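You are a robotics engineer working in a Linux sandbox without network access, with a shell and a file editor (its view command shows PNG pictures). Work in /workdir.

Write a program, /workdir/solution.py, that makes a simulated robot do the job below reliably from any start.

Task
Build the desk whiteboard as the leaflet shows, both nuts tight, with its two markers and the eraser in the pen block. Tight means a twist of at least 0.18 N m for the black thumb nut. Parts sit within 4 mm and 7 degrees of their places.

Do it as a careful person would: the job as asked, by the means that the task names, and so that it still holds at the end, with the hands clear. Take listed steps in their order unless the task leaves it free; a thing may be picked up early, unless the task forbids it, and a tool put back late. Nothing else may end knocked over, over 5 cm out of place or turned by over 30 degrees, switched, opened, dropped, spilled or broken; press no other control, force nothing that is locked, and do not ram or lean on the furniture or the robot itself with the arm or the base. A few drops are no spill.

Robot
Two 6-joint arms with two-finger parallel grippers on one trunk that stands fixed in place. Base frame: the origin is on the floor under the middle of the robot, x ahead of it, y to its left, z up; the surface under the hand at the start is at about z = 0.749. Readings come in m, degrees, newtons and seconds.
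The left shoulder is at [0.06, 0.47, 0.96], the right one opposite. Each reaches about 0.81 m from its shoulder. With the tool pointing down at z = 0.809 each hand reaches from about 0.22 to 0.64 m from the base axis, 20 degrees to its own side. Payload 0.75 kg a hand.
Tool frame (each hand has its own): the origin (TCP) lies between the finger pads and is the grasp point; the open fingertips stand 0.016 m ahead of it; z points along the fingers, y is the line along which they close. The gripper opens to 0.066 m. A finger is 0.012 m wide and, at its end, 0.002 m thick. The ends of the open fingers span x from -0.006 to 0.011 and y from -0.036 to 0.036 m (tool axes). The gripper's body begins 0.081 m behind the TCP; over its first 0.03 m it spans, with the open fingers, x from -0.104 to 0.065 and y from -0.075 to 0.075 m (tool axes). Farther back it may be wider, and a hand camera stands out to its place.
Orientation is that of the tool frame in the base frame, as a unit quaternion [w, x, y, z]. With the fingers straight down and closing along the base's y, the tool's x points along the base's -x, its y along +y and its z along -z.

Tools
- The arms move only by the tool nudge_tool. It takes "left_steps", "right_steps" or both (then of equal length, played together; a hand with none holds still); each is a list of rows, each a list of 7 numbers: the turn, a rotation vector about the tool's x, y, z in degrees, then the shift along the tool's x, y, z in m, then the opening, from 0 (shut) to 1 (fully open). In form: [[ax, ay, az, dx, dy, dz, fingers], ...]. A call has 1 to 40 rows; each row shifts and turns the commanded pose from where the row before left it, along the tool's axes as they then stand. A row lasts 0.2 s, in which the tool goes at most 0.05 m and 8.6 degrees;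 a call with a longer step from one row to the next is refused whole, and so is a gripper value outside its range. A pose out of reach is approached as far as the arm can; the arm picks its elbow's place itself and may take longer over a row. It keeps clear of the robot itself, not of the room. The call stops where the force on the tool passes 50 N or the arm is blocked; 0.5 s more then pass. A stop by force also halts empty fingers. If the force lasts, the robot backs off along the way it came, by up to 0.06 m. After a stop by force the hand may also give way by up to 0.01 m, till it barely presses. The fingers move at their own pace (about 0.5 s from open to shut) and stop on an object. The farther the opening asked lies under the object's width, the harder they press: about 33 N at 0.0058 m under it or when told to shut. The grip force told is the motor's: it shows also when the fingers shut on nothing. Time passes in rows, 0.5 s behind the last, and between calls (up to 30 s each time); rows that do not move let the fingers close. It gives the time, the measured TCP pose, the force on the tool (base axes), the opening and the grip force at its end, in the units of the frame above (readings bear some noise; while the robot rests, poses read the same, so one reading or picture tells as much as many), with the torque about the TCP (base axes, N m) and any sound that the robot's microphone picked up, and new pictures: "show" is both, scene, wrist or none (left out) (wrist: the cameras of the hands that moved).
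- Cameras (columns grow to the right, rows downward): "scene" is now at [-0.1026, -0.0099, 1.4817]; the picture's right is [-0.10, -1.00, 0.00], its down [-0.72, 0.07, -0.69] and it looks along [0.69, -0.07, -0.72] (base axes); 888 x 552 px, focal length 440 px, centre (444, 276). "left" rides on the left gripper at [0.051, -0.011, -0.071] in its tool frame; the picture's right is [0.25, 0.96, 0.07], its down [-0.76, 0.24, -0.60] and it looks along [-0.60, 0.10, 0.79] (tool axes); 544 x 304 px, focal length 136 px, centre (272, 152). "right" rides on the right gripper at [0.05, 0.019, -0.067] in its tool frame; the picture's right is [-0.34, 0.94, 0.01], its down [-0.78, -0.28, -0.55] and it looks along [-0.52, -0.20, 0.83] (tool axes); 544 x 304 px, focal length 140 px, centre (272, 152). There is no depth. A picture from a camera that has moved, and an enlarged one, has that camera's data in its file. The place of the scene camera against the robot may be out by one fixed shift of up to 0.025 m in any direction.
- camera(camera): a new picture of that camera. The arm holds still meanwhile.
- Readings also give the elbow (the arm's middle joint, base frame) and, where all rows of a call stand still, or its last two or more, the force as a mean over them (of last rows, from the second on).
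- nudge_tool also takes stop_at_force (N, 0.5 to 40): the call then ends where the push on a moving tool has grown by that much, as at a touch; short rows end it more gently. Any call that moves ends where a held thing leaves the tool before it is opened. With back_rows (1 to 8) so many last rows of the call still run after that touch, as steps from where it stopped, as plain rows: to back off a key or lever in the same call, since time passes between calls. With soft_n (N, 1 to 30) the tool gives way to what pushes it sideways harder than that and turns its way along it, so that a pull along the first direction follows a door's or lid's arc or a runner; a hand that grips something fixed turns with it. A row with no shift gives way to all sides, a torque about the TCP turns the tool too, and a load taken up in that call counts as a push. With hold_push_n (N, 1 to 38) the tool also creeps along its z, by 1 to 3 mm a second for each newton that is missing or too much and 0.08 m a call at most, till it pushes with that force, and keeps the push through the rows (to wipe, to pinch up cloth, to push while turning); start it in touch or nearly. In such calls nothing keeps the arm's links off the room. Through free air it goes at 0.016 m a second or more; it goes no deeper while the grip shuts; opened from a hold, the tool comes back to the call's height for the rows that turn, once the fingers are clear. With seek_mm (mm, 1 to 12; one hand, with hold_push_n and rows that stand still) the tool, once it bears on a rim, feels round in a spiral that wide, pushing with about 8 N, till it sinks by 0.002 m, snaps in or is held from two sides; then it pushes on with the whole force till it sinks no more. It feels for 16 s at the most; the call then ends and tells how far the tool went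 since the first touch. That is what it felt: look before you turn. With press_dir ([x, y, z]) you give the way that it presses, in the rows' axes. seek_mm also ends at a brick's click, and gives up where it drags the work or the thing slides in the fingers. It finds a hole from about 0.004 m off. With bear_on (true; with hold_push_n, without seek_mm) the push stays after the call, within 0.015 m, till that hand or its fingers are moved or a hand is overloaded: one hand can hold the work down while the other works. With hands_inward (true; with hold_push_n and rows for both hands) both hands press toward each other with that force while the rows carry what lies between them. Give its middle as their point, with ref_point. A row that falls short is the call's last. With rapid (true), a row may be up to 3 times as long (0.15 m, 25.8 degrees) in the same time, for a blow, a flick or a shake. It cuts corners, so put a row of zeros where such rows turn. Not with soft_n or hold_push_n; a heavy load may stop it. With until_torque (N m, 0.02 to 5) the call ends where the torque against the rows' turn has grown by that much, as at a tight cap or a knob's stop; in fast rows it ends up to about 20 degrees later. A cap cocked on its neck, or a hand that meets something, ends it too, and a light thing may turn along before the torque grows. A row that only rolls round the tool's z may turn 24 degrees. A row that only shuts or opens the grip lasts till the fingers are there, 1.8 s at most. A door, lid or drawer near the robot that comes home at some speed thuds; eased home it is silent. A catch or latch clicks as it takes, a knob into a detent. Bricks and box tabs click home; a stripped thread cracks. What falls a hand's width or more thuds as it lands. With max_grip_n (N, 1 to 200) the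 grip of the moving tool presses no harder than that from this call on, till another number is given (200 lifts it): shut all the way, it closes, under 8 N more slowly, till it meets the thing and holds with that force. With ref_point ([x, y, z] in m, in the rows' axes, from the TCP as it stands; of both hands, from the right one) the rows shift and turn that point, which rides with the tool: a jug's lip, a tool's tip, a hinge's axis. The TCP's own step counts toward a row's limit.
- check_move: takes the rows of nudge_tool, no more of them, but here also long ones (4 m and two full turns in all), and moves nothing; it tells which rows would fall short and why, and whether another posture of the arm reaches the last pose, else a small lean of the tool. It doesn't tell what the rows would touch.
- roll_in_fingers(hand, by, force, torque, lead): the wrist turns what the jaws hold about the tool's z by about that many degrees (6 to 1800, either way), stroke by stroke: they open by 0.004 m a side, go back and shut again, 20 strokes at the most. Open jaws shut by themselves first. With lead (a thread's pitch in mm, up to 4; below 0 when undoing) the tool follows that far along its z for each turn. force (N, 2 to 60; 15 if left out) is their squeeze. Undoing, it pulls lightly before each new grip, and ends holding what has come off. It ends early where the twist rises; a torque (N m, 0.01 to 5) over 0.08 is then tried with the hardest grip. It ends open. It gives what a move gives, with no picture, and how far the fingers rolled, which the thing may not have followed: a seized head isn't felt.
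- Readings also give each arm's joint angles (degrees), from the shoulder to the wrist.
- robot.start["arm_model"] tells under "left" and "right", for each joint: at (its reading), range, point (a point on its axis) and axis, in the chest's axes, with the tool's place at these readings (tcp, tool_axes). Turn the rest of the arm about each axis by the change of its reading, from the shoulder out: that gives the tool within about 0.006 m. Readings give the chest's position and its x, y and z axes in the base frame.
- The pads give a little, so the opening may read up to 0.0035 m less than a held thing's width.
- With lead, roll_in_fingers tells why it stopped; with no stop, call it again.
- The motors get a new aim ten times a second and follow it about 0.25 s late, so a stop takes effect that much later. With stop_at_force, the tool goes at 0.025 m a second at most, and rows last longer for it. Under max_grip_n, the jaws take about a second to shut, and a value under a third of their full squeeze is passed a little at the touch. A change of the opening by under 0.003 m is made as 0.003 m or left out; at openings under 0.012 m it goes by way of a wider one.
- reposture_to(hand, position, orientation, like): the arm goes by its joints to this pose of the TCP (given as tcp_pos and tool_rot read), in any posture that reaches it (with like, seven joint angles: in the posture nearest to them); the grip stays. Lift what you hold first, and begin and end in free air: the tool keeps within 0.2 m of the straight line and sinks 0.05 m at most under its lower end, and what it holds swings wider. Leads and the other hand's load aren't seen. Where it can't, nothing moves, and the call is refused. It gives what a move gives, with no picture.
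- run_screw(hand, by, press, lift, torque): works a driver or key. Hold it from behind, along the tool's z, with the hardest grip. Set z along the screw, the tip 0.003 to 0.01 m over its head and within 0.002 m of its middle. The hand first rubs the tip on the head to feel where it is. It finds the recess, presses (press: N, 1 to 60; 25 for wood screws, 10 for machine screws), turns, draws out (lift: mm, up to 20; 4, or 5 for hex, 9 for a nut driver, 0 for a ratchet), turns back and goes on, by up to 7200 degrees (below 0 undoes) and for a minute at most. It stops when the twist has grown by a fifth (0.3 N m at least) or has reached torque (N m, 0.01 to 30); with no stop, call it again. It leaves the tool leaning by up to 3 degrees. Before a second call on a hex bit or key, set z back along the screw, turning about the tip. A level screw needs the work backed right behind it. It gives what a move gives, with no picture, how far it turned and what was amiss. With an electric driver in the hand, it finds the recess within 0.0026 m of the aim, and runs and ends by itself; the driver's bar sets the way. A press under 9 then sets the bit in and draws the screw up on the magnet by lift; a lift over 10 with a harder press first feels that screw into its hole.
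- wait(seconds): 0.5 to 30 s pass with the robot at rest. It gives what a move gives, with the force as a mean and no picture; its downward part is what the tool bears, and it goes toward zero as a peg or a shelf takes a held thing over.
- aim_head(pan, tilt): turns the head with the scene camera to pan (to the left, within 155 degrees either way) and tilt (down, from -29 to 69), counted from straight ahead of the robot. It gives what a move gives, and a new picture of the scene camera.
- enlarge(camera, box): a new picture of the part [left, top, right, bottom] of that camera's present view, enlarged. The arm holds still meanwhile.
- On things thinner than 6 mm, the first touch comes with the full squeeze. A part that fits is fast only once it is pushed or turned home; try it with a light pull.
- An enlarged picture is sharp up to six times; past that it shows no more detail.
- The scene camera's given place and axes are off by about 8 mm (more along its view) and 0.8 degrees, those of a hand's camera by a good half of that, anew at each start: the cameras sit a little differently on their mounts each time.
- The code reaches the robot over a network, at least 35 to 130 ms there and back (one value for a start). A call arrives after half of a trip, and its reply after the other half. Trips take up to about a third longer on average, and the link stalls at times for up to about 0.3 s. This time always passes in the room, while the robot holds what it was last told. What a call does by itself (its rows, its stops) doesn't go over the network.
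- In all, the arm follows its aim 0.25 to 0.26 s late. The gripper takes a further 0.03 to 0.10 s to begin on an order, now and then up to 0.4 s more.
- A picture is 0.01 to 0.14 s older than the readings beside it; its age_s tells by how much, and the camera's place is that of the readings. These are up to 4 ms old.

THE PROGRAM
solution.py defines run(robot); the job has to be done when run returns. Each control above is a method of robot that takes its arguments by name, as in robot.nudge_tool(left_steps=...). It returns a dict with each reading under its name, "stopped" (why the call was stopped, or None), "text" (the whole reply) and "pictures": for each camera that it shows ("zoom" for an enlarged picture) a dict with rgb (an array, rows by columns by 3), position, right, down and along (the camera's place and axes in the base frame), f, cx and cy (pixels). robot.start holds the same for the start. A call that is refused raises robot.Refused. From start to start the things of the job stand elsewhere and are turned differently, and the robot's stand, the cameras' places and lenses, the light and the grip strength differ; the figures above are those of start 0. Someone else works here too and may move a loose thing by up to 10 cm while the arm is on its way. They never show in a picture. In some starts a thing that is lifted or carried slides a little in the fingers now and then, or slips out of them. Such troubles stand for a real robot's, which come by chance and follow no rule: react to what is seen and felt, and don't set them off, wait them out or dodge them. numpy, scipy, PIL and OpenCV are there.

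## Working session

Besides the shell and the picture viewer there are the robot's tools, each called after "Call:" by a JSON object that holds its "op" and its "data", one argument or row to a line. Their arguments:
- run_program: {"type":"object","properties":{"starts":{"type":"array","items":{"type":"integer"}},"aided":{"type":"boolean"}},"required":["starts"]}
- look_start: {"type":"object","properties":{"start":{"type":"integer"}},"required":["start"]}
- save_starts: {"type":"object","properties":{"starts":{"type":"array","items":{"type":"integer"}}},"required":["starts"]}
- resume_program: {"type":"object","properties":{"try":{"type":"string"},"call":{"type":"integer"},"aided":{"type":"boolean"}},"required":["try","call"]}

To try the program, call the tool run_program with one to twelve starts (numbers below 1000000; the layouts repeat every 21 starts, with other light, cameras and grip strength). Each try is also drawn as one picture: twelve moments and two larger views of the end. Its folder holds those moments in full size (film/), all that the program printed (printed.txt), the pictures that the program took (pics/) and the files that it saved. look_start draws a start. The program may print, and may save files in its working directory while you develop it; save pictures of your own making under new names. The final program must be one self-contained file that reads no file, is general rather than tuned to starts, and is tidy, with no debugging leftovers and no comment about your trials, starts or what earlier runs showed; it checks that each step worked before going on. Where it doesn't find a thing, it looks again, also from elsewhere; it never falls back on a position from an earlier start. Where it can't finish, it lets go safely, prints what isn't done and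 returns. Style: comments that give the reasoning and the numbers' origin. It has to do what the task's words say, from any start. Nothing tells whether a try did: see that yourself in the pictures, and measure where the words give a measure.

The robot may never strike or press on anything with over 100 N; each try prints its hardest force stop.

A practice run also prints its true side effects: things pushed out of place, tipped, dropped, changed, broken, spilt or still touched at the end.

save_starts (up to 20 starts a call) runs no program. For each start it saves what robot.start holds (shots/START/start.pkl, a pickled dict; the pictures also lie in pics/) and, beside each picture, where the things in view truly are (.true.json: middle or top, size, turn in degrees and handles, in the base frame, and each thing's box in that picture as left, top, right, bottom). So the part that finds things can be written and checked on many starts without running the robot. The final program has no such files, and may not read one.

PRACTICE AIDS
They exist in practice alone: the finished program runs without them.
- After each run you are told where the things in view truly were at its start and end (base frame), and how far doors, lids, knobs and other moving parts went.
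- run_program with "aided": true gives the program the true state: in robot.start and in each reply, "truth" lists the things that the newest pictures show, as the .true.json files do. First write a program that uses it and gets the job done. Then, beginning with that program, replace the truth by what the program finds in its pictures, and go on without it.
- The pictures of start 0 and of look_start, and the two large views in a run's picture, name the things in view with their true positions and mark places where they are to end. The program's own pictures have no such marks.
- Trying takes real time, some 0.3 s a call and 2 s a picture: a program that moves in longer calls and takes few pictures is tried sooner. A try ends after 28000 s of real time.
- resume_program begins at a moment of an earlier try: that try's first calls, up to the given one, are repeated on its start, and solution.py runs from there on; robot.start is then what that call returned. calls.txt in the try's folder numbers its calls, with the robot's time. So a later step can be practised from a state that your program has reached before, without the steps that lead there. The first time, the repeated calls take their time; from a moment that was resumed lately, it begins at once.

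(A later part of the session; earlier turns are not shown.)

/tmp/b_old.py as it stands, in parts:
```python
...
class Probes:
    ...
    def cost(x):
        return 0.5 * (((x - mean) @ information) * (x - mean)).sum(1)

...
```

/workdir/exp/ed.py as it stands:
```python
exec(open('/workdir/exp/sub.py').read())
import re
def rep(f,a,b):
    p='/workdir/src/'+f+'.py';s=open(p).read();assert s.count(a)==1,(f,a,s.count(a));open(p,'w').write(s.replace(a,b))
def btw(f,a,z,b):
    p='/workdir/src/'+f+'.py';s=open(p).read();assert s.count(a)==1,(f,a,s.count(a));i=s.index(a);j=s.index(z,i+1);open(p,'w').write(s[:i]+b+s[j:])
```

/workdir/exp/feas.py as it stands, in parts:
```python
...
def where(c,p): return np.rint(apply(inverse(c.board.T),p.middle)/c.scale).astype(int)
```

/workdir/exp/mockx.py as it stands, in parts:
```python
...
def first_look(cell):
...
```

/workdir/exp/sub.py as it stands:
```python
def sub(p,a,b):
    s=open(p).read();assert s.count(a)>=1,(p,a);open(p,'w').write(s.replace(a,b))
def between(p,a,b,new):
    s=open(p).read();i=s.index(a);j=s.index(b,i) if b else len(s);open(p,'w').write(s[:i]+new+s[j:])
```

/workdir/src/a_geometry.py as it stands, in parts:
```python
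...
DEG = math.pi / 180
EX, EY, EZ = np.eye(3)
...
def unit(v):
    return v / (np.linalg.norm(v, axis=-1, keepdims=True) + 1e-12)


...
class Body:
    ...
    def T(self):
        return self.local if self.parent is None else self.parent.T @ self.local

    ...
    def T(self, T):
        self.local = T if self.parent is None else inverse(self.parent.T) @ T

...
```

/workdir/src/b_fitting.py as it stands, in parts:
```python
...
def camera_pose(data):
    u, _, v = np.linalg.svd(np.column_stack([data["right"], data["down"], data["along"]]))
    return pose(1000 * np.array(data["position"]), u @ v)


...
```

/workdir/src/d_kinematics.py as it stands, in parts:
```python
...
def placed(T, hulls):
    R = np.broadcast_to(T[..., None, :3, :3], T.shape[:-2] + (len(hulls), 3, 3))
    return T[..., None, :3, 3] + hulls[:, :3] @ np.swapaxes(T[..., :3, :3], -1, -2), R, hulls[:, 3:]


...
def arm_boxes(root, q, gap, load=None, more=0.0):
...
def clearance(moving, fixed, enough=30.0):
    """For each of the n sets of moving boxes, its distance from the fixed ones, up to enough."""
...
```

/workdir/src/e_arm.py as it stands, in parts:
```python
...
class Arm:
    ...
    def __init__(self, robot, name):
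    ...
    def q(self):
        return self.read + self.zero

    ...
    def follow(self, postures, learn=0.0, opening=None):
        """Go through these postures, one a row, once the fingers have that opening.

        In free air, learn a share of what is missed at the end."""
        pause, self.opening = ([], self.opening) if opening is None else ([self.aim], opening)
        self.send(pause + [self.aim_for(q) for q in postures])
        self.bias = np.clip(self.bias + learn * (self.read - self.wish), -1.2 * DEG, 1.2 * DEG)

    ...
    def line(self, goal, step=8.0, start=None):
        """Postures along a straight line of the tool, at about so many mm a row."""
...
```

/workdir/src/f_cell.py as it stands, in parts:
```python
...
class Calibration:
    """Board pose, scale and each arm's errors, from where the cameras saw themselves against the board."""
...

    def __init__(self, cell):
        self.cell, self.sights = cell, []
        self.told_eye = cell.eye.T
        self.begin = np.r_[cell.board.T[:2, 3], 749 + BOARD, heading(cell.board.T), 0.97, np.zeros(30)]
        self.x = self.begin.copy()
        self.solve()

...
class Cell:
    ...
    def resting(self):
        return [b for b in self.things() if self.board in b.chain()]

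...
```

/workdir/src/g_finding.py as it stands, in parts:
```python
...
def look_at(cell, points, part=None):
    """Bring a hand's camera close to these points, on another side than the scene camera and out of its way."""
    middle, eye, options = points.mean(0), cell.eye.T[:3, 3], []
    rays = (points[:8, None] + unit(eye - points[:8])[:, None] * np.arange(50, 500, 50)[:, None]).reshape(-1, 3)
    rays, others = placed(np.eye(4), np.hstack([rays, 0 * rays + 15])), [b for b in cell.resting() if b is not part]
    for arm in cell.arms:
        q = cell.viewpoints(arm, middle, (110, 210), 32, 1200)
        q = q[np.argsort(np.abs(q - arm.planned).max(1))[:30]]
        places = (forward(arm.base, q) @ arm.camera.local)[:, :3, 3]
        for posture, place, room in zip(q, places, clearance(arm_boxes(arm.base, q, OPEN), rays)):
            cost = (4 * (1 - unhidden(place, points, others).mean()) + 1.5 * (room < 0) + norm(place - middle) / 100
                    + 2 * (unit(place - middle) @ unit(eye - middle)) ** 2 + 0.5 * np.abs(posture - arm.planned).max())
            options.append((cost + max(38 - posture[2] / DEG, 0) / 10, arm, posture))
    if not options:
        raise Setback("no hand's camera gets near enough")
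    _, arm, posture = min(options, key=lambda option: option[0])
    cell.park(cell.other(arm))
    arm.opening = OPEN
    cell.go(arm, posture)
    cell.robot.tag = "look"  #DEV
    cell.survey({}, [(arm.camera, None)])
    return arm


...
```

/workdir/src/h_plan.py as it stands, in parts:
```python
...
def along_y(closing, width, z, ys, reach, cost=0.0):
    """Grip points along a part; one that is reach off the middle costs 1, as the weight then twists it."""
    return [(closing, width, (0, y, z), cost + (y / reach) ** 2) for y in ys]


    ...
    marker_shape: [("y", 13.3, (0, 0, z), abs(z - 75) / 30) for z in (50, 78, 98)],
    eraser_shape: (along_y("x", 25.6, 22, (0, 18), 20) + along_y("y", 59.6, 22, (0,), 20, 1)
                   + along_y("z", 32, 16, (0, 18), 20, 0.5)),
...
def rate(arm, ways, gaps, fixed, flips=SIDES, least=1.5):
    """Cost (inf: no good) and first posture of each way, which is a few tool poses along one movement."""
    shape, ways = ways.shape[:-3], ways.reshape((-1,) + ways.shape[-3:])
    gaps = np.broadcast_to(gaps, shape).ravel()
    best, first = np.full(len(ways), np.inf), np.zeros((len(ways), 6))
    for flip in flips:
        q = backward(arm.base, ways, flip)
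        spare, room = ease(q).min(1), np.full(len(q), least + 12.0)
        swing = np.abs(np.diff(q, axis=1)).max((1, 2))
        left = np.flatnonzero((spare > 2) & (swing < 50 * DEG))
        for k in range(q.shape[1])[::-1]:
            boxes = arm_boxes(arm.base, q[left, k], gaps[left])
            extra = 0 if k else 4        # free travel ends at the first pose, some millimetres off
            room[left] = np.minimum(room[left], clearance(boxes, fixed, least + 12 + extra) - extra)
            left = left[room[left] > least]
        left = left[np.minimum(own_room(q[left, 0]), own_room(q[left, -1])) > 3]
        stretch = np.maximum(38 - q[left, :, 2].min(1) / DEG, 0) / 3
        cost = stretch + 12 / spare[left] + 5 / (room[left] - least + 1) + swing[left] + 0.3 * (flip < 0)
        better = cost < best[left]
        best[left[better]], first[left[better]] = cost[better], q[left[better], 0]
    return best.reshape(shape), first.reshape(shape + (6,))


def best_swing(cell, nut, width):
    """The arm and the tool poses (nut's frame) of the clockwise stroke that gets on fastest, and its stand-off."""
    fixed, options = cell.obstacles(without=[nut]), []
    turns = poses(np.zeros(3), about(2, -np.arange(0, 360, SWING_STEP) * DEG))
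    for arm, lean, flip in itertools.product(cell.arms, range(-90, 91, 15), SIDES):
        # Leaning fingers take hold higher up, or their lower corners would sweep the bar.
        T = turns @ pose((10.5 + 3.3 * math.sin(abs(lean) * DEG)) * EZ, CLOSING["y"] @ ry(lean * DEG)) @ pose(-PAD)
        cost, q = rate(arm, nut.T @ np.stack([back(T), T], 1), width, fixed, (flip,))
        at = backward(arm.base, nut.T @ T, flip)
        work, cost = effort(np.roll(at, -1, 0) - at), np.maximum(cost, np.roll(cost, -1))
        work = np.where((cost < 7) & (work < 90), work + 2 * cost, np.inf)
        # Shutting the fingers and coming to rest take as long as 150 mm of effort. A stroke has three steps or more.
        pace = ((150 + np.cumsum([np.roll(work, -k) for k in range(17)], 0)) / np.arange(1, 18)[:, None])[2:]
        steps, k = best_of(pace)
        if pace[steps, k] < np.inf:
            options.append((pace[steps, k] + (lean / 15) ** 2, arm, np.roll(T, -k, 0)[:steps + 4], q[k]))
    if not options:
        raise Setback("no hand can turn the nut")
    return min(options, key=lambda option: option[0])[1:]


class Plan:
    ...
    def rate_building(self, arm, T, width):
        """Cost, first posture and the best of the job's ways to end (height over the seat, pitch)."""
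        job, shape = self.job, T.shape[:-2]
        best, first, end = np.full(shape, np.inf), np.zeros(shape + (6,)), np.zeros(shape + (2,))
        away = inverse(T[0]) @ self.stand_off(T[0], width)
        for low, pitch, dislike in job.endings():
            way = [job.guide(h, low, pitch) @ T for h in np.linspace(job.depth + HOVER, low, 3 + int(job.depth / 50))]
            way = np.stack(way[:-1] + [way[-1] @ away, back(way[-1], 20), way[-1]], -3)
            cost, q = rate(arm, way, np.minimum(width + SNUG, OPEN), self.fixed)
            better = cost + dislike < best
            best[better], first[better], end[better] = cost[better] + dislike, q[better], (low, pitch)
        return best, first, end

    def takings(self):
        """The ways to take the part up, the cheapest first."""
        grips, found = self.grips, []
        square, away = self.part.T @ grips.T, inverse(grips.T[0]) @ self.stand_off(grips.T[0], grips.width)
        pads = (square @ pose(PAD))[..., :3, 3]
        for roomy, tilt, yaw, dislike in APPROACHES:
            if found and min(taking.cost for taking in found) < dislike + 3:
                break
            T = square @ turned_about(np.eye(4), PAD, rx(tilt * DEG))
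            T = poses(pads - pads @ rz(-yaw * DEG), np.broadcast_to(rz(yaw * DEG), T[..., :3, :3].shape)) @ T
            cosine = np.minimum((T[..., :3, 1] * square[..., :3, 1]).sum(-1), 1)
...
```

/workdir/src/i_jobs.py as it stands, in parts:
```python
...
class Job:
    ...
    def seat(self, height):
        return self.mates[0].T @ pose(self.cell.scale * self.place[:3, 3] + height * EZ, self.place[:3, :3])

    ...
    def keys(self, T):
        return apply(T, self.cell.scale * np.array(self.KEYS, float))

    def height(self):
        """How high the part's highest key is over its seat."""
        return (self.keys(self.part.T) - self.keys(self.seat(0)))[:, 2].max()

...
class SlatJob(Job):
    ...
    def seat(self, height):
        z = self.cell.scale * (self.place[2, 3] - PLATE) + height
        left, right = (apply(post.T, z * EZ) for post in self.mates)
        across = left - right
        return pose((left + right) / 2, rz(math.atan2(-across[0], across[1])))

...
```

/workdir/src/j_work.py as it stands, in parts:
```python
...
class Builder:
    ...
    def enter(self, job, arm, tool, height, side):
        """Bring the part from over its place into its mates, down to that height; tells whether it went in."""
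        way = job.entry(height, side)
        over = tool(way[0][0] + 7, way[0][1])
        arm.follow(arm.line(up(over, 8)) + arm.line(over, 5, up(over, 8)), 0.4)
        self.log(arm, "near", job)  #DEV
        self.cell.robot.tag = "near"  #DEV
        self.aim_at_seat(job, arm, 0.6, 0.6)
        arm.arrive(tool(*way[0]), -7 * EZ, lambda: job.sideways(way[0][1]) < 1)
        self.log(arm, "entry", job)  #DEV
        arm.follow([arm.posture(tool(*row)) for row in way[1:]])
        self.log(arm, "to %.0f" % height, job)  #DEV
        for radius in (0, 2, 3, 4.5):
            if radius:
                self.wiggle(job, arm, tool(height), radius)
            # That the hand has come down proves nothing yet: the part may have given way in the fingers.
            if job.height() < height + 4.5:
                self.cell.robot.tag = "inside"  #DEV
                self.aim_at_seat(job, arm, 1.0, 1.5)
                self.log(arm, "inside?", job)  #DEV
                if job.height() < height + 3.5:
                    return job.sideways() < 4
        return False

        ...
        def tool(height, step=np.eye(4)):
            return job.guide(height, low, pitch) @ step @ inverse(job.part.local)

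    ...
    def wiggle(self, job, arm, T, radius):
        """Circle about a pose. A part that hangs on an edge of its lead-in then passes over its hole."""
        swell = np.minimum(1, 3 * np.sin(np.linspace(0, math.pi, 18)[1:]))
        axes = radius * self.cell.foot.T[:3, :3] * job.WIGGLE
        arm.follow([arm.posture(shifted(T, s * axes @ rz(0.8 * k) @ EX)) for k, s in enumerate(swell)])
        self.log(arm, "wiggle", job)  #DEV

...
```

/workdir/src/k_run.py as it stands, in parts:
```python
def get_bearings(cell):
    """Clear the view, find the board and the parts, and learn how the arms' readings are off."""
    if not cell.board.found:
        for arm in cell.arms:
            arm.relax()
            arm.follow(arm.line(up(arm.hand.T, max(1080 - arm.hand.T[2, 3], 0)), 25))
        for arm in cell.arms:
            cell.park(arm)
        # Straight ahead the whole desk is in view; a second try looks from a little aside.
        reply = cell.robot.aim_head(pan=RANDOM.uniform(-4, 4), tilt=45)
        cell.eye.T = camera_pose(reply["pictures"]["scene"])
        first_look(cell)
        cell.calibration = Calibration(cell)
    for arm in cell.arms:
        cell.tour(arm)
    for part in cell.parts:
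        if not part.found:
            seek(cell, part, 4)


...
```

```bash
cd /workdir && cat src/d_kinematics.py src/e_arm.py
```

```text
# ----------------------------------------------------------------------------
# The arms: waist, shoulder, elbow and a wrist whose three axes meet. Lengths
# and ranges are those of robot.start["arm_model"].
# ----------------------------------------------------------------------------
UPPER, FORE, WRIST, CRANK = 305.85, 300.0, 199.7, 11.227 * DEG
LOW = np.array([-175, -104, 2, -175, -105, -175]) * DEG
HIGH = np.array([175, 70, 178, 175, 126, 175]) * DEG
LEVER = np.array([700, 700, 500, 200, 260, 150.0])     # mm that the hand and its load move per radian


def about(axis, angles):
    c, s = np.cos(angles), np.sin(angles)
    R = np.zeros(c.shape + (3, 3))
    i, j = (axis + 1) % 3, (axis + 2) % 3
    R[..., axis, axis] = 1
    R[..., i, i] = R[..., j, j] = c
    R[..., j, i], R[..., i, j] = s, -s
    return R


def links(root, q):
    """Poses of upper arm, forearm, its rolling end, wrist and tool, for one or many postures."""
    waist = root[:3, :3] @ about(2, q[..., 0])
    upper = waist @ about(1, q[..., 1])
    fore = waist @ about(1, q[..., 1] + q[..., 2])
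    rolled = fore @ about(2, q[..., 3])
    bent = rolled @ about(1, q[..., 4])
    elbow = root[:3, 3] + upper @ (UPPER * ry(CRANK)[:, 2])
    wrist = elbow + FORE * fore[..., 2]
    return [poses(root[:3, 3], upper), poses(elbow, fore), poses(wrist, rolled), poses(wrist, bent),
            poses(wrist + WRIST * bent[..., 2], bent @ about(2, q[..., 5]))]


def forward(root, q):
    return links(root, q)[-1]


def joint_twists(root, q):
    """Column j: the tool's twist per radian of joint j."""
    upper, fore, rolled, bent, tool = links(root, q)
    axes = np.array([root[:3, 2], upper[:3, 1], fore[:3, 1], rolled[:3, 2], bent[:3, 1], tool[:3, 2]])
    points = np.array([T[:3, 3] for T in (upper, upper, fore, rolled, bent, tool)])
    return np.vstack([np.cross(axes, tool[:3, 3] - points).T, axes.T])


def backward(root, T, flip):
    """Joint angles for one or many tool poses, with the wrist bent one way (flip 1) or the other (-1)."""
    T = inverse(root) @ T
    w = T[..., :3, 3] - WRIST * T[..., :3, 2]
    cosine = np.clip(((w * w).sum(-1) - UPPER ** 2 - FORE ** 2) / (2 * UPPER * FORE), -1, 1)
    elbow = np.arccos(cosine)
    lean = np.arctan2(np.hypot(w[..., 0], w[..., 1]), w[..., 2])
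    lean -= np.arctan2(FORE * np.sin(elbow), UPPER + FORE * cosine)
    waist = np.arctan2(w[..., 1], w[..., 0])
    M = np.swapaxes(about(2, waist) @ about(1, lean + elbow), -1, -2) @ T[..., :3, :3]
    return np.stack([waist, lean - CRANK, elbow + CRANK, np.arctan2(flip * M[..., 1, 2], flip * M[..., 0, 2]),
                     flip * np.arccos(np.clip(M[..., 2, 2], -1, 1)),
                     np.arctan2(flip * M[..., 2, 1], -flip * M[..., 2, 0])], -1)


def reach(q):
    """How far the wrist is out from the waist's axis."""
    return UPPER * np.sin(q[..., 1] + CRANK) + FORE * np.sin(q[..., 1] + q[..., 2])


def slack(q):
    """Degrees to spare before a joint's end, a straight elbow or a wrist over the waist."""
    spare = np.minimum(q - LOW, HIGH - q).min(-1) / DEG
    return np.minimum(spare, np.minimum((q[..., 2] - CRANK) / DEG - 10, (reach(q) - 90) / 5))


def ease(q):
    """The same, for postures to work in: there the wrist may not be straight either."""
    return np.minimum(slack(q), np.abs(q[..., 4]) / DEG - 8)


# ----------------------------------------------------------------------------
# Room. Everything is a set of boxes (middles, axes, half sizes).
# ----------------------------------------------------------------------------
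def spans(*rows):
    """Boxes (middle, half sizes) from rows of x0, x1, y0, y1, z0, z1."""
    low, high = np.array(rows, float)[:, ::2], np.array(rows, float)[:, 1::2]
    return np.hstack([(low + high) / 2, np.abs(high - low) / 2])


def grown(hulls, by):
    return hulls + np.array([0, 0, 0, by, by, by])


# The gripper, measured from pictures and checked against the figures of the task.
PALM = spans((-21, 21, -77, 77, -100, -73), (-37, 31, -30, 30, -140, -84), (-115, -37, -25, 25, -140, -94),
             (38, 68, -32, 32, -94, -62), (18, 42, -22, 22, -105, -78))
FINGER = np.array([(-6, 10, 0, 4.5, 8, 16), (-10, 12, 0.5, 10, -4, 8), (-16, 16, 2, 18.5, -22, -4),
                   (-20, 19, 4, 24, -36, -22), (-27, 27, 5, 27, -75, -36)])
PAD = np.array([2.5, 0, 12])       # the fingers taper: they pinch with this patch at their tips
ARM_HULLS = [spans((-35, 80, -40, 40, -20, 330)), spans((-35, 35, -40, 40, -30, 200)),
             spans((-32, 32, -60, 60, -100, 25)), spans((-32, 32, -32, 32, 0, 65))]
# The fingers recede behind their tips, but that hollow is no room: the tips sweep it on the way in and out.
SWEPT = np.vstack([FINGER[[0, 2, 3, 4]], (-10, 12, 0, 10, -75, 8)])
FINGERS = {side: spans(*SWEPT * (1, 1, side, side, 1, 1)) for side in SIDES}


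def fingers(gap):
    return np.vstack([spans(*FINGER * (1, 1, side, side, 1, 1)) + [0, side * gap / 2, 0, 0, 0, 0] for side in SIDES])


def placed(T, hulls):
    R = np.broadcast_to(T[..., None, :3, :3], T.shape[:-2] + (len(hulls), 3, 3))
    return T[..., None, :3, 3] + hulls[:, :3] @ np.swapaxes(T[..., :3, :3], -1, -2), R, hulls[:, 3:]


def joined(sets):
    return tuple(np.concatenate([s[k] for s in sets], axis) for k, axis in enumerate((-2, -3, -2)))


def boxes_of(bodies):
    return joined([placed(b.T, b.shape.hulls) for b in bodies])


def hand_boxes(tool, gap, more=0.0):
    # The far parts of the hand and arm are known less well than the fingertips, so they count as bigger.
    half = np.asarray(gap)[..., None] / 2 * tool[..., :3, 1]
    return joined([placed(shifted(tool, side * half), grown(FINGERS[side], more)) for side in SIDES]
                  + [placed(tool, grown(PALM, 2 + more))])


def arm_boxes(root, q, gap, load=None, more=0.0):
    *frames, tool = links(root, q)
    sets = [placed(T, grown(hulls, 8 + more)) for T, hulls in zip(frames[1:], ARM_HULLS[1:])]
    sets.append(hand_boxes(tool, gap, more))
    if load:
        sets.append(placed(tool @ load.local, load.shape.hulls))
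    return joined(sets)


def box_gaps(a, b):
    """Distances of pairs of boxes along the axis that parts them best (below 0: they overlap)."""
    (ca, Ra, ha), (cb, Rb, hb) = a, b
    R = np.swapaxes(Ra, 1, 2) @ Rb
    t = np.einsum("nji,nj->ni", Ra, cb - ca)
    A = np.abs(R)
    gap = np.full(len(t), -np.inf)
    for faces in (np.abs(t) - ha - np.einsum("nik,nk->ni", A, hb),
                  np.abs(np.einsum("nik,ni->nk", R, t)) - hb - np.einsum("nik,ni->nk", A, ha)):
        gap = np.maximum(gap, np.linalg.norm(np.maximum(faces, 0), axis=1) + np.minimum(faces.max(1), 0))
    i, j = [1, 2, 0], [2, 0, 1]
    edges = (np.abs(t[:, j, None] * R[:, i] - t[:, i, None] * R[:, j]) - ha[:, i, None] * A[:, j]
             - ha[:, j, None] * A[:, i] - hb[:, None, i] * A[:, :, j] - hb[:, None, j] * A[:, :, i])
    sine = np.sqrt(np.maximum(1 - R * R, 1e-9))
    return np.maximum(gap, np.where(sine > 0.02, edges / sine, -np.inf).max((1, 2)))


def clearance(moving, fixed, enough=30.0):
    """For each of the n sets of moving boxes, its distance from the fixed ones, up to enough."""
    middles, axes, halves = moving
    middles, axes = middles.reshape(-1, len(halves), 3), axes.reshape(-1, len(halves), 3, 3)
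    radius = np.linalg.norm(halves, axis=1)
    result = np.full(len(middles), float(enough))
    turn = fixed[1].transpose(1, 0, 2).reshape(3, -1).astype(np.float32)
    origin = np.einsum("mji,mj->mi", fixed[1], fixed[0]).astype(np.float32)
    for first in range(0, len(middles), 100):
        chunk = middles[first:first + 100].astype(np.float32)
        out = np.abs((chunk @ turn).reshape(chunk.shape[:2] + (-1, 3)) - origin) - fixed[2].astype(np.float32)
        np.maximum(out, 0, out=out)
        n, k, m = np.nonzero(np.einsum("nkmi,nkmi->nkm", out, out) < ((radius + enough) ** 2)[:, None])
        n += first
        if len(n):
            np.minimum.at(result, n, box_gaps((middles[n, k], axes[n, k], halves[k]), [part[m] for part in fixed]))
    return result


def own_room(q, load=None):
    """Distance of the gripper's body and its load from the arm's own forearm and upper arm."""
    upper, fore, rolled, _, tool = links(np.eye(4), q)
    room = 30.0
    for frame, hulls in ((upper, ARM_HULLS[0]), (fore, ARM_HULLS[1]), (rolled, grown(ARM_HULLS[2], -12))):
        T = inverse(frame) @ tool
        sets = [placed(T, PALM[[0, 2, 3]])] + ([placed(T @ load.local, grown(load.shape.hulls, 8))] if load else [])
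        room = np.minimum(room, clearance(joined(sets), placed(np.eye(4), hulls)))
    return room


def surroundings(scale):
    """Keep-out boxes in the foot's frame: desk, leaning leaflet, desk things behind and left, cabinet."""
    return spans((-600, 900, -900, 1200, -200, -BOARD * scale), (135, 500, -150, 360, -10, 25),
                 (150, 500, -150, 360, 0, 70), (175, 500, -150, 360, 0, 140), (215, 500, -150, 360, 0, 280),
                 (260, 600, -900, 1200, 0, 170), (-300, 600, 440, 1200, -10, 30), (-250, 600, -1200, -510, -10, 130),
                 (470, 600, -1200, 1200, 0, 900))


# The robot's own deck, the turrets of the arms and the mast of the head (base frame).
TRUNK = spans((-300, 182, -650, 650, 740, 838), (-40, 150, 385, 555, 830, 990), (-40, 150, -555, -385, 830, 990),
              (-300, 0, -120, 120, 830, 1600))


def route(start, goal, free, exits, tries=250):
    """Joint-space corners from start to goal, or None.

    free(a, b) tells whether a straight leg is clear; exits(q) suggests first steps away from an end."""
    if free(start, goal):
        return [start, goal]
    trees = [([start], [0]), ([goal], [0])]

    def nearest(tree, q):
        return int(np.argmin((((np.array(tree[0]) - q) * LEVER) ** 2).sum(1)))

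    def branch(tree, k):
        return [tree[0][k]] + (branch(tree, tree[1][k]) if k else [])

    first = [exits(start), exits(goal)]
    for n in range(tries):
        this, other = trees[n % 2], trees[1 - n % 2]
        # The clutter is on the desk, so aim mostly at postures with the shoulder drawn back and up.
        aim = start + RANDOM.uniform(-0.1, 1.1) * (goal - start)
        aim += RANDOM.normal(size=6) * np.array([15, 10, 15, 25, 20, 25]) * DEG * (0.5 + n / 100)
        aim[1] -= RANDOM.uniform(0, 45) * DEG
        k = nearest(this, np.clip(aim, LOW + 0.1, HIGH - 0.1))
        step = np.clip(aim, LOW + 0.1, HIGH - 0.1) - this[0][k]
        q = this[0][k] + step * min(1, RANDOM.uniform(60, 400) / norm(step * LEVER))
        if n // 2 < len(first[n % 2]):
            q = first[n % 2][n // 2]
            k = nearest(this, q)
        if ease(q) < 3 or not free(this[0][k], q):
            continue
        this[0].append(q)
        this[1].append(k)
        j = nearest(other, q)
        if free(q, other[0][j]):
            path = branch(this, len(this[0]) - 1)[::-1] + branch(other, j)
            path = path[::-1] if n % 2 else path
            short = [0]
            while short[-1] < len(path) - 1:
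                short.append(next(k for k in range(len(path) - 1, short[-1], -1)
                                  if k == short[-1] + 1 or free(path[short[-1]], path[k])))
            return [path[k] for k in short]
    return None


OPEN = 66.0
FULL, WEAK = 200, 4      # limits of the grip (N): none, and one that lets a part pivot between the fingers
# A joint sags under the arm's weight, and its friction, which grows with that load, holds it behind
# its command. Degrees per N m, degrees, degrees per N m: fitted to commands against readings, they
# tell where the hand comes to rest to about a millimetre.
SAG = np.array([0, 0.14, 0.108, 0.48, 0.33, 4]) * DEG
STICK = np.array([0.12, 0.06, 0.33, 0.13, 0.18, 0.19]) * DEG
RUB = np.array([0, 0.091, 0.02, 0.1, 0, 0]) * DEG


def burden(q):
    """The torque of the arm's weight on each joint (N m), from a lumped mass on each long link and the hand."""
    _, fore, rolled, _, tool = links(np.eye(4), q)
    J, torque = joint_twists(np.eye(4), q), np.zeros(6)
    for kg, point, joints in ((0.8, 0.7 * fore[:3, 3], 2), (0.75, 0.35 * fore[:3, 3] + 0.65 * rolled[:3, 3], 3),
                              (0.9, apply(tool, (-8, 0, -105)), 6)):
        x, y, _ = point - tool[:3, 3]
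        torque[:joints] -= 9.81e-3 * kg * (J[2] + J[3] * y - J[4] * x)[:joints]
    return torque


class Setback(Exception):
    """A step did not work; the caller may try it another way."""


class Stopped(Setback):
    """An arm's move has been cut short."""


class Arm:
    """One arm: its command, its readings and where its hand truly is."""

    def __init__(self, robot, name):
        self.robot, self.name = robot, name
        self.side = 1 if name == "left" else -1
        self.nominal = pose((60, 470 * self.side, 960))
        self.base = self.root = self.nominal      # calibrated shoulder; the same, trimmed for the place at hand
        self.zero = np.zeros(6)                   # true joint angles less the read ones
        self.aim = self.from_readings(robot.start["arm_model"][name]["at"])
        self.wish, self.drive, self.bias = self.aim, np.zeros(6), np.zeros(6)
        self.opening, self.squeeze, self.load, self.lost_track = OPEN, FULL, None, True
        self.way_out = None                       # a pose in free air, a straight line away from the work at hand
        self.hand, self.doubt = Body(name + " hand"), spread(10, 4)
        self.note(robot.start)
        data = robot.start["pictures"][name]
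        self.mount = inverse(forward(self.nominal, self.aim)) @ camera_pose(data)
        self.camera = Camera(name, data, self.mount, self.hand)

    @property
    def q(self):
        return self.read + self.zero

    @property
    def planned(self):
        return self.wish + self.zero

    @property
    def flip(self):
        return 1 if self.planned[4] > 0 else -1

    def from_readings(self, angles):
        return np.array(angles)[[0, 1, 3, 4, 5, 6]] * np.array([-self.side, 1, 1, -self.side, 1, -self.side]) * DEG

    def to_readings(self, q):
        angles = q / DEG * np.array([-self.side, 1, 1, -self.side, 1, -self.side])
        return np.insert(angles, 2, 0).tolist()

    def note(self, reply):
        # Joints read to 0.1 degrees (1 mm at the hand), the tool's place to 0.1 mm: use both.
        q = self.from_readings(reply[self.name + "_joint angles"])
        w, x, y, z = reply[self.name + "_tool_rot"]
        told = pose(1000 * np.array(reply[self.name + "_tcp_pos"]), Rotation.from_quat([x, y, z, w]).as_matrix())
        J, weight = joint_twists(self.nominal, q), 1 / np.r_[[0.1] * 3, [0.06 * DEG] * 3] ** 2
        miss = twist_between(forward(self.nominal, q), told)
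        self.read = q + np.linalg.solve((J.T * weight) @ J + np.eye(6) / (0.04 * DEG) ** 2, J.T @ (weight * miss))
        self.gap = 1000 * reply[self.name + "_finger_gap"]
        self.force = np.array(reply[self.name + "_ft_force"])
        self.torque = np.array(reply[self.name + "_ft_torque"])
        self.place_hand()

    def place_hand(self):
        self.hand.T = forward(self.root, self.q)

    def trim(self):
        """Take over a hand pose that pictures have corrected, for the moves close by."""
        self.root = self.hand.T @ inverse(forward(self.root, self.q)) @ self.root
        self.doubt = spread(0.6, 0.15)

    def play(self):
        """Covariance of the hand from the waist: its zero error fades as the elbow straightens from 35 degrees."""
        fade = np.clip((40 - self.q[2] / DEG) / 20, 0, 1)
        swing = joint_twists(self.root, self.q)[:, 0] * (0.05 * DEG + 0.7 * fade * abs(self.zero[0]))
        return np.outer(swing, swing)

    def lag(self):
        return norm((self.hand.T - forward(self.root, self.planned))[:3, 3])

    def posture(self, T):
        return backward(self.root, T, self.flip)

    def send(self, aims):
        """One row of nudge_tool for each aim, or more where a step is too long for one."""
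        steps, last = [], self.aim
        for aim in aims:
            step = twist_between(forward(self.nominal, last), forward(self.nominal, aim))
            n = 1 + int(max(norm(step[:3]) / 49, norm(step[3:]) / (8.4 * DEG)))
            steps += [last + (aim - last) * (k + 1) / n for k in range(n)]
            last = aim
        for first in range(0, len(steps), 40):
            path = forward(self.nominal, np.array([self.aim] + steps[first:first + 40]))
            rows = [np.r_[rotation_vector(S[:3, :3]) / DEG, S[:3, 3] / 1000, self.opening / OPEN].tolist()
                    for S in inverse(path[:-1]) @ path[1:]]
            reply = self.robot.nudge_tool(**{self.name + "_steps": rows}, max_grip_n=self.squeeze)
            self.aim = steps[first:first + 40][-1]
            if self.squeeze == WEAK and "left the tool" in (reply["stopped"] or ""):
                # Weak fingers are slow and lose touch with a pivoting part at times, which does no harm.
                self.command(self.aim)
            else:
                self.heed(reply)

    def command(self, aim):
        """Set the command by the joints. Rows only change it, so this is also the way to make it known."""
        T = forward(self.nominal, aim)
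        x, y, z, w = Rotation.from_matrix(T[:3, :3]).as_quat().tolist()
        self.lost_track = True      # in case the move is refused
        self.heed(self.robot.reposture_to(hand=self.name, position=(T[:3, 3] / 1000).tolist(),
                                          orientation=[w, x, y, z], like=self.to_readings(aim)))
        self.aim, self.lost_track = aim, False

    def heed(self, reply):
        self.note(reply)
        if reply["stopped"]:
            self.aim = self.wish = self.read
            self.lost_track = True
            if self.way_out is None:
                self.way_out = up(back(self.hand.T, 30), 30)
            raise Stopped(f"the {self.name} arm was stopped: {reply['stopped']}")

    def relax(self):
        """Command the posture that the arm has, so that it presses on nothing."""
        self.bias, self.drive, self.wish = np.zeros(6), np.zeros(6), self.read
        self.command(self.aim_for(self.q))

    def aim_for(self, q):
        """The command that brings the joints to q next, against friction and sag."""
        wish = q - self.zero
        self.drive = np.clip(self.drive + (wish - self.wish) / (0.1 * DEG), -1, 1)
        self.wish = wish
        load = burden(wish)
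        return wish + (STICK + RUB * np.abs(load)) * self.drive - SAG * load - self.bias

    def follow(self, postures, learn=0.0, opening=None):
        """Go through these postures, one a row, once the fingers have that opening.

        In free air, learn a share of what is missed at the end."""
        pause, self.opening = ([], self.opening) if opening is None else ([self.aim], opening)
        self.send(pause + [self.aim_for(q) for q in postures])
        self.bias = np.clip(self.bias + learn * (self.read - self.wish), -1.2 * DEG, 1.2 * DEG)

    def leg(self, a, b, pace):
        """Postures along a straight leg in joint space; pace 1 is a row's limit."""
        t = np.linspace(0, 1, 41)
        T = forward(self.root, a + t[:, None] * (b - a))
        step = twist_between(T[:-1], T[1:])
        rows = np.maximum(np.linalg.norm(step[:, :3], axis=1) / 47, np.linalg.norm(step[:, 3:], axis=1) / (8 * DEG))
        rows = np.r_[0, np.cumsum(np.maximum(rows, np.abs(b - a).max() / 40 / (14 * DEG)))]
        return [a + s * (b - a) for s in np.interp(eased(rows[-1] / pace) * rows[-1], rows, t)]

    def line(self, goal, step=8.0, start=None):
        """Postures along a straight line of the tool, at about so many mm a row."""
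        start = forward(self.root, self.planned) if start is None else start
        way = twist_between(start, goal)
        rows = max(norm(way[:3]) + 200 * norm(way[3:]), effort(self.posture(goal) - self.posture(start)) / 2) / step
        postures = [self.posture(twisted(start, s * way)) for s in eased(rows)]
        if np.abs(np.diff([self.posture(start)] + postures, axis=0)).max() > 25 * DEG:
            raise Setback(f"the {self.name} arm can't follow a straight line here")
        return postures

    def arrive(self, goal, onward, good, tries=5):
        """Come to rest at a pose, as if on the way onward from there, till good() holds.

        A short correction only makes the joints stick and jump. So each of them is drawn back a
        little and brought in the same way again, which repeats to about 0.6 mm."""
        q = self.posture(goal)
        run = q - self.posture(shifted(goal, -onward))
        run = np.copysign(np.maximum(np.abs(run), 0.22 * DEG), run)
        for n in range(tries):
            self.follow([q - k * run for k in (0.7, 1, 1, 0.55, 0.2, 0)], 0.35)
            self.robot.say("    arrive", tw(goal, self.hand.T), "bias", self.bias / DEG)  #DEV
            if good():
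                return True
        return False

    def travel(self, corners, pace):
        # Rows leave the posture to the arm, which may choose another one where the wrist passes
        # straight (the two rolls then share an axis). That stretch is made by the joints.
        rows = []
        for a, b in zip(corners, corners[1:]):
            if a[4] * b[4] < 0:
                before, after = (a + np.clip((k * np.sign(a[4]) * 12 * DEG - a[4]) / (b[4] - a[4]), 0, 1) * (b - a)
                                 for k in SIDES)
                self.follow(rows + self.leg(a, before, pace))
                self.command(self.aim_for(after))
                rows, a = [], after
            rows += self.leg(a, b, pace)
        self.follow(rows, 0.3)

    def grip(self, opening):
        self.opening, self.squeeze = float(np.clip(opening, 0, OPEN)), FULL
        self.send([self.aim] * 2)


def effort(step):
    """How far the busiest joint alone would move the fingers in this step.

    The joints trail their commands by different times. So where they work against each other, the
    fingers stray from their way by up to a quarter of a row's effort."""
    return (np.abs(step) * LEVER * (1, 1, 1, 1, 1, 0.7)).max(-1)


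def gently(postures):
    """The way through these postures, from the first one, in rows with an effort of 15 mm."""
    rows = np.r_[0, np.cumsum(effort(np.diff(postures, axis=0)))] / 15
    return np.column_stack([np.interp(eased(rows[-1]) * rows[-1], rows, joint) for joint in postures.T])


def eased(rows):
    """Shares of a way for about that many rows at full speed, with a soft start and end."""
    n = int(math.ceil(rows + 1.2))
    speed = np.minimum(1, np.minimum(np.arange(n) + 1, n - np.arange(n)) / 2.5)
    return np.cumsum(speed) / speed.sum()
```

```bash
cd /workdir && cat src/a_geometry.py
```

```text
import collections
import itertools
import math

import cv2
import numpy as np
from scipy.spatial.transform import Rotation

cv2.setNumThreads(1)

# ----------------------------------------------------------------------------
# Geometry. Lengths are in mm and angles in radians, except at the robot's
# interface. A pose is a 4x4 matrix; a twist is (shift, rotation vector) in
# world axes, about the origin of the pose that it is applied to.
# ----------------------------------------------------------------------------
DEG = math.pi / 180
EX, EY, EZ = np.eye(3)


def rx(a):
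    c, s = math.cos(a), math.sin(a)
    return np.array([[1.0, 0, 0], [0, c, -s], [0, s, c]])


def ry(a):
    c, s = math.cos(a), math.sin(a)
    return np.array([[c, 0, s], [0, 1.0, 0], [-s, 0, c]])


def rz(a):
    c, s = math.cos(a), math.sin(a)
    return np.array([[c, -s, 0], [s, c, 0], [0, 0, 1.0]])


def rotation(v):
    return cv2.Rodrigues(np.asarray(v, float))[0]


def rotation_vector(R):
    return Rotation.from_matrix(R).as_rotvec()


def unit(v):
    return v / (np.linalg.norm(v, axis=-1, keepdims=True) + 1e-12)


def norm(v):
    return float(np.linalg.norm(v))


def best_of(cost):
    return np.unravel_index(np.argmin(cost), cost.shape)


def pose(p=(0, 0, 0), R=None):
    T = np.eye(4)
    T[:3, 3] = p
    if R is not None:
        T[:3, :3] = R
    return T


def poses(p, R):
    T = np.zeros(R.shape[:-2] + (4, 4))
    T[..., :3, :3], T[..., :3, 3], T[..., 3, 3] = R, p, 1
    return T


def inverse(T):
    return np.linalg.inv(T)


def apply(T, points):
    return np.asarray(points) @ T[:3, :3].T + T[:3, 3]


def shifted(T, by):
    return poses(T[..., :3, 3] + by, T[..., :3, :3])


def back(T, by=42.0):
    """A tool pose drawn back along the fingers; after 42 mm their tips clear any of the parts."""
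    return shifted(T, -by * T[..., :3, 2])


def up(T, by):
    return shifted(T, by * EZ)


def twisted(T, twist):
    return pose(T[:3, 3] + twist[:3], rotation(twist[3:]) @ T[:3, :3])


def twist_between(A, B):
    turn = rotation_vector(B[..., :3, :3] @ np.swapaxes(A[..., :3, :3], -1, -2))
    return np.concatenate([B[..., :3, 3] - A[..., :3, 3], turn], -1)


def turned_about(T, point, R):
    return pose(point + R @ (T[:3, 3] - point), R @ T[:3, :3])


def heading(T):
    return math.atan2(T[1, 0] - T[0, 1], T[0, 0] + T[1, 1])


def spread(mm, degrees):
    """Covariance of a twist from standard deviations (one for all axes, or three)."""
    return np.diag(np.r_[np.ones(3) * mm, np.ones(3) * degrees * DEG] ** 2 + 1e-12)


def doubt_about(body, T, cov):
    """A covariance that is given in the frame T, as one of the body's twist."""
    R = T[:3, :3]
    A = np.block([[R, np.cross(R.T, body.T[:3, 3] - T[:3, 3]).T], [0 * R, R]])
    return A @ cov @ A.T


class Shape:
    """A thing as the cameras see it (short edge pieces) and as it takes up room (boxes, rods)."""

    PIECE = 1.5

    def __init__(self, scale=1.0):
        self.scale = scale
        self.pieces, self.boxes, self.rods = [], [], []

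    def _add(self, points, along, reach, radius=0.0, sides=(EZ * 0, EZ * 0), share=1.0):
        # A piece: middle, direction, half length, radius of its rounding, the two faces
        # that the rounding joins, its number of siblings and a lot for thinning them out.
        n = len(points)
        lot = (0.618 * np.arange(n) + 0.1) % 1 / share
        s = self.scale
        self.pieces.append(np.column_stack([
            points * s, np.broadcast_to(along, (n, 3)), np.broadcast_to(reach, n) * s,
            np.full(n, radius * s), np.tile(np.r_[sides], (n, 1)), np.full(n, n), lot]))

    def edge(self, a, b, radius=0.0, sides=(EZ * 0, EZ * 0), share=1.0):
        a, b = np.array(a, float), np.array(b, float)
        length = norm(b - a)
        n = max(1, int(length / self.PIECE - 0.5))
        t = (np.arange(n) + 1) / (n + 1)
        for r in ((radius, -radius) if radius else (0.0,)):
            self._add(a + t[:, None] * (b - a), (b - a) / length,
                      np.minimum(t, 1 - t) * length * 0.8, r, sides, share)

    def ring(self, x, y, z, radius):
        n = max(12, int(2 * math.pi * radius / self.PIECE))
        a = 2 * math.pi * np.arange(n) / n
        out = np.column_stack([np.cos(a), np.sin(a), 0 * a])
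        self._add(radius * out + (x, y, z), np.cross(EZ, out), 0.2 * radius)

    def outline(self, corners, z):
        for a, b in zip(corners, corners[1:] + corners[:1]):
            self.edge((*a, z), (*b, z))

    def opening(self, x, y, z, wide, long):
        self.outline([(x + i * wide / 2, y + j * long / 2) for i, j in ((-1, -1), (1, -1), (1, 1), (-1, 1))], z)

    def slat(self, quarter, high, bevel):
        """The edges of a bar along y, from the corners in a quarter of its plan. Those that run along y are bevelled."""
        half = quarter + [(-x, y) for x, y in quarter[::-1]]
        plan = half + [(-x, -y) for x, y in half]
        for (x, y), (u, v) in zip(plan, plan[1:] + plan[:1]):
            self.edge((x, y, bevel), (x, y, high - bevel))
            for inset, z in ((bevel, 0), (bevel, high), (0, bevel), (0, high - bevel))[:4 if x == u else 2]:
                self.edge((x - inset * np.sign(x), y, z), (u - inset * np.sign(u), v, z), share=0.5 if x == u else 1)

    def solid(self, x, y, z0, z1, wide, long, radius=0.0):
        self.boxes.append(np.array([x, y, (z0 + z1) / 2, wide / 2, long / 2, (z1 - z0) / 2, radius]) * self.scale)

    def box(self, x, y, z0, z1, wide, long, radius=0.0):
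        self.solid(x, y, z0, z1, wide, long, radius)
        middle = np.array([x, y, (z0 + z1) / 2])
        half = np.diag([wide / 2 - radius, long / 2 - radius, (z1 - z0) / 2 - radius])
        for k, i, j in itertools.product(range(3), (-1, 1), (-1, 1)):
            u, v = i * half[(k + 1) % 3], j * half[(k + 2) % 3]
            self.edge(middle + u + v - half[k], middle + u + v + half[k], radius, (unit(u), unit(v)))

    def rod(self, x, y, z0, z1, radius, rings=(0, 1)):
        self.rods.append(np.array([x, y, z0, z1, radius]) * self.scale)
        self.edge((x, y, z0), (x, y, z1), radius)
        for k in rings:
            self.ring(x, y, (z0, z1)[k], radius)

    def done(self):
        self.pieces = np.vstack(self.pieces) if self.pieces else np.zeros((0, 16))
        self.boxes = np.array(self.boxes).reshape(-1, 7)
        self.rods = np.array(self.rods).reshape(-1, 5)
        x, y, z0, z1, r = self.rods.T
        # Every solid as a box (middle, half sizes), for the coarser questions of room.
        self.hulls = np.vstack([self.boxes[:, :6], np.column_stack([x, y, (z0 + z1) / 2, r, r, (z1 - z0) / 2])])
        self.low = (self.hulls[:, :3] - self.hulls[:, 3:]).min(0)
        self.high = (self.hulls[:, :3] + self.hulls[:, 3:]).max(0)
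        self.middle = (self.low + self.high) / 2
        self.corners = np.array(list(itertools.product(*zip(self.low, self.high))))
        return self

    def hides(self, eye, points, margin):
        """Which points (own frame) lie behind this shape from eye; margin grows the solids."""
        ray = points - eye
        ray[np.abs(ray) < 1e-9] = 1e-9

        def through(middle, half, ray):
            a, b = (middle - half - eye) / ray, (middle + half - eye) / ray
            return np.maximum(np.minimum(a, b).max(1), 0), np.minimum(np.maximum(a, b).min(1), 1)

        near = np.flatnonzero(np.less(*through(self.middle, self.high - self.middle + 1 + abs(margin), ray)))
        hidden = np.zeros(len(points), bool)
        if not len(near):
            return hidden
        ray = ray[near]
        for box in self.boxes:
            if (np.abs(eye - box[:3]) > box[3:6] + 8).any():     # a camera's own housing hides nothing from it
                hidden[near] |= np.less(*through(box[:3], box[3:6] + margin - 0.33 * box[6], ray))
        for x, y, z0, z1, r in self.rods:
            enter, leave = through(np.array([x, y, (z0 + z1) / 2]), np.array([r, r, (z1 - z0) / 2]) + margin, ray)
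            o = eye[:2] - (x, y)
            a, b = (ray[:, :2] ** 2).sum(1), ray[:, :2] @ o
            root = np.sqrt(np.maximum(b * b - a * (o @ o - (r + margin) ** 2), 0))
            hidden[near] |= np.maximum(enter, (-b - root) / a) < np.minimum(leave, (-b + root) / a)
        return hidden


class Body:
    """Something with a pose, possibly carried by another body. Cameras are bodies without a shape."""

    def __init__(self, name, shape=None, T=None, parent=None, margin=-0.06):
        self.name, self.shape, self.parent, self.margin = name, shape, parent, margin
        self.local = np.eye(4) if T is None else T

    @property
    def T(self):
        return self.local if self.parent is None else self.parent.T @ self.local

    @T.setter
    def T(self, T):
        self.local = T if self.parent is None else inverse(self.parent.T) @ T

    @property
    def middle(self):
        return apply(self.T, self.shape.middle)

    def attach(self, parent):
        T = self.T
        self.parent = parent
        self.T = T

    def chain(self):
        return [self] + (self.parent.chain() if self.parent else [])


def corners(body):
    return apply(body.T, body.shape.corners)


def around(points, by):
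    return np.vstack([np.reshape(points, (-1, 3)) + by * side * axis for axis in np.eye(3) for side in SIDES])
```

```bash
cd /workdir && cat > /tmp/e1.py <<'EOF'
exec(open('/workdir/exp/ed.py').read())
rep('f_cell', '''    def __init__(self, cell):
        self.cell, self.sights = cell, []
        self.told_eye = cell.eye.T
''', '''    def __init__(self, cell, told_eye):
        self.cell, self.told_eye, self.sights = cell, told_eye, []
''')
rep('k_run', '''        cell.eye.T = camera_pose(reply["pictures"]["scene"])
        first_look(cell)
        cell.calibration = Calibration(cell)''', '''        cell.eye.T = told = camera_pose(reply["pictures"]["scene"])
        first_look(cell)
        cell.calibration = Calibration(cell, told)''')
rep('h_plan', '''        stretch = np.maximum(38 - q[left, :, 2].min(1) / DEG, 0) / 3
''', '''        # The straighter the elbow, the more the joints' friction tells: under 30 degrees, by up to 8 mm.
        stretch = np.interp(q[left, :, 2].min(1) / DEG, (20, 30, 38), (14, 2.7, 0))
''')
rep('h_plan', '''np.where((cost < 7) & (work < 90), work + 2 * cost, np.inf)''', '''np.where((cost < 12) & (work < 90), work + 6 * cost, np.inf)''')
rep('h_plan', '''(lean / 15) ** 2, arm''', '''(lean / 20) ** 2, arm''')
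rep('d_kinematics', '''def hand_boxes(''', '''def sight_lines(eye, points, half):
    """Boxes along the lines of sight to these points, from 30 to 500 mm before each."""
    along = unit(eye - points)
    across = unit(np.cross(along, EY))
    return points + 265 * along, np.stack([across, np.cross(along, across), along], -1), 0 * points + (half, half, 235)


def hand_boxes(''')
rep('g_finding', '''    rays = (points[:8, None] + unit(eye - points[:8])[:, None] * np.arange(50, 500, 50)[:, None]).reshape(-1, 3)
    rays, others = placed(np.eye(4), np.hstack([rays, 0 * rays + 15])), [b for b in cell.resting() if b is not part]
''', '''    rays, others = sight_lines(eye, points[:8], 12), [b for b in cell.resting() if b is not part]
''')
rep('h_plan', '''            best[better], first[better], end[better] = cost[better] + dislike, q[better], (low, pitch)
        return best, first, end
''', '''            best[better], first[better], end[better] = cost[better] + dislike, q[better], (low, pitch)
        good = best < np.inf
        if good.any():
            best[good] += self.blindness(arm, T[good], first[good])
        return best, first, end

    def blindness(self, arm, T, q):
        """The cost of not seeing the keys go in: the arm may hide them from the scene camera, the part from the hand's."""
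        job, eye, boxes = self.job, self.cell.eye.T[:3, 3], arm_boxes(arm.base, q, 20)
        hidden = [clearance(boxes, sight_lines(eye, key[None], 1), 1) < -3 for key in job.keys(job.seat(job.depth + 20))]
        steep = unit((T @ arm.mount)[:, None, :3, 3] - job.keys(np.eye(4)))[..., 2]
        return 1.5 * np.mean(hidden, axis=0) + np.interp(steep, (0.88, 0.96), (0, 1.5)).mean(1)
''')
rep('j_work', '''                self.wiggle(job, arm, tool(height), radius)
            # That''', '''                # Pressed hard on an edge it would not slide, so the push is eased meanwhile.
                self.wiggle(job, arm, tool(max(height, job.height() - 4)), radius)
                arm.follow(arm.line(tool(height), 4))
            # That''')
rep('h_plan', '''along_y("y", 59.6, 22, (0,), 20, 1)''', '''along_y("y", 59.6, 22, (0,), 20, 2.5)''')
EOF
python3 /tmp/e1.py; grep -n "Calibration(" -r exp/*.py | head; cat exp/cases.py; ls runs/032_start87/case | grep -i -E "era|mark" | head -5; ls runs/032_start87/case | tail -50 | tr '\n' ' '
```

```text
exec(open('/workdir/exp/dev.py').read());exec(open('/workdir/exp/devrun.py').read());exec(open('/workdir/exp/hook.py').read())
class Quiet:
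    tag='';verbose=False
    def say(s,*a):
        if s.verbose: print(*a)
    def fitlog(s,tag,fit,pics,text='',big=0):
        s.fit=fit
        if s.verbose: print(tag,'%.2f %d'%fit.support(),text)
_F={}
def case(path):
    path=glob.glob('/workdir/runs/'+path)[0] if path[0]!='/' else path
    d=path.split('/case/')[0]
    if d not in _F:
        F=sorted(glob.glob(d+'/pics/*.png'),key=lambda f:(int(os.path.basename(f).split('_')[0]),f))
        _F[d]=F[len(F)-sum(len(l['pics']) for l in pickle.load(open(d+'/log.pkl','rb'))[1]):]
    cell,args,pics=_load(Quiet(),path)
    pics=[Picture(dict(p,rgb=cv2.imread(_F[d][p['k']])[...,::-1]),c) for c,p in pics]
    cell.still_pictures=lambda v:pics
    return cell,args,pics
def showfit(cell,pics,cols=2,w=750,things=None):
    fit=Fit(pics,things or cell.things(),cell.occluders(),{},tries=1,spacing=7)
    from plot import grid
    grid([cv2.resize(i,(w,int(w*i.shape[0]/i.shape[1])),interpolation=cv2.INTER_AREA) for i in [draw(fit,p,2) for p in pics]],cols,'/workdir/v/p.png')
1243_held.pkl 1256_hover.pkl 1269_near.pkl 1284_inside.pkl 1292_seated.pkl 1301_look.pkl 1304_inspect.pkl 1309_take.pkl 1318_held.pkl 1327_hover.pkl 1332_near.pkl 1341_inside.pkl 1350_seated.pkl 1359_look.pkl 1362_inspect.pkl 1371_take.pkl 1378_held.pkl 1387_hover.pkl 1392_near.pkl 1401_inside.pkl 1410_seated.pkl 1421_look.pkl 1424_inspect.pkl 1429_take.pkl 1436_held.pkl 1442_hover.pkl 1447_near.pkl 1461_near.pkl 1466_near.pkl 1479_near.pkl 1488_near.pkl 1500_near.pkl 1516_hover.pkl 1521_near.pkl 1533_near.pkl 1538_near.pkl 1551_near.pkl 1556_near.pkl 1568_near.pkl 1576_hover.pkl 1585_near.pkl 1591_inside.pkl 1604_look.pkl 1607_inspect.pkl 1613_take.pkl 1624_held.pkl 1634_hover.pkl 1639_near.pkl 1649_inside.pkl 1658_seated.pkl 
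```

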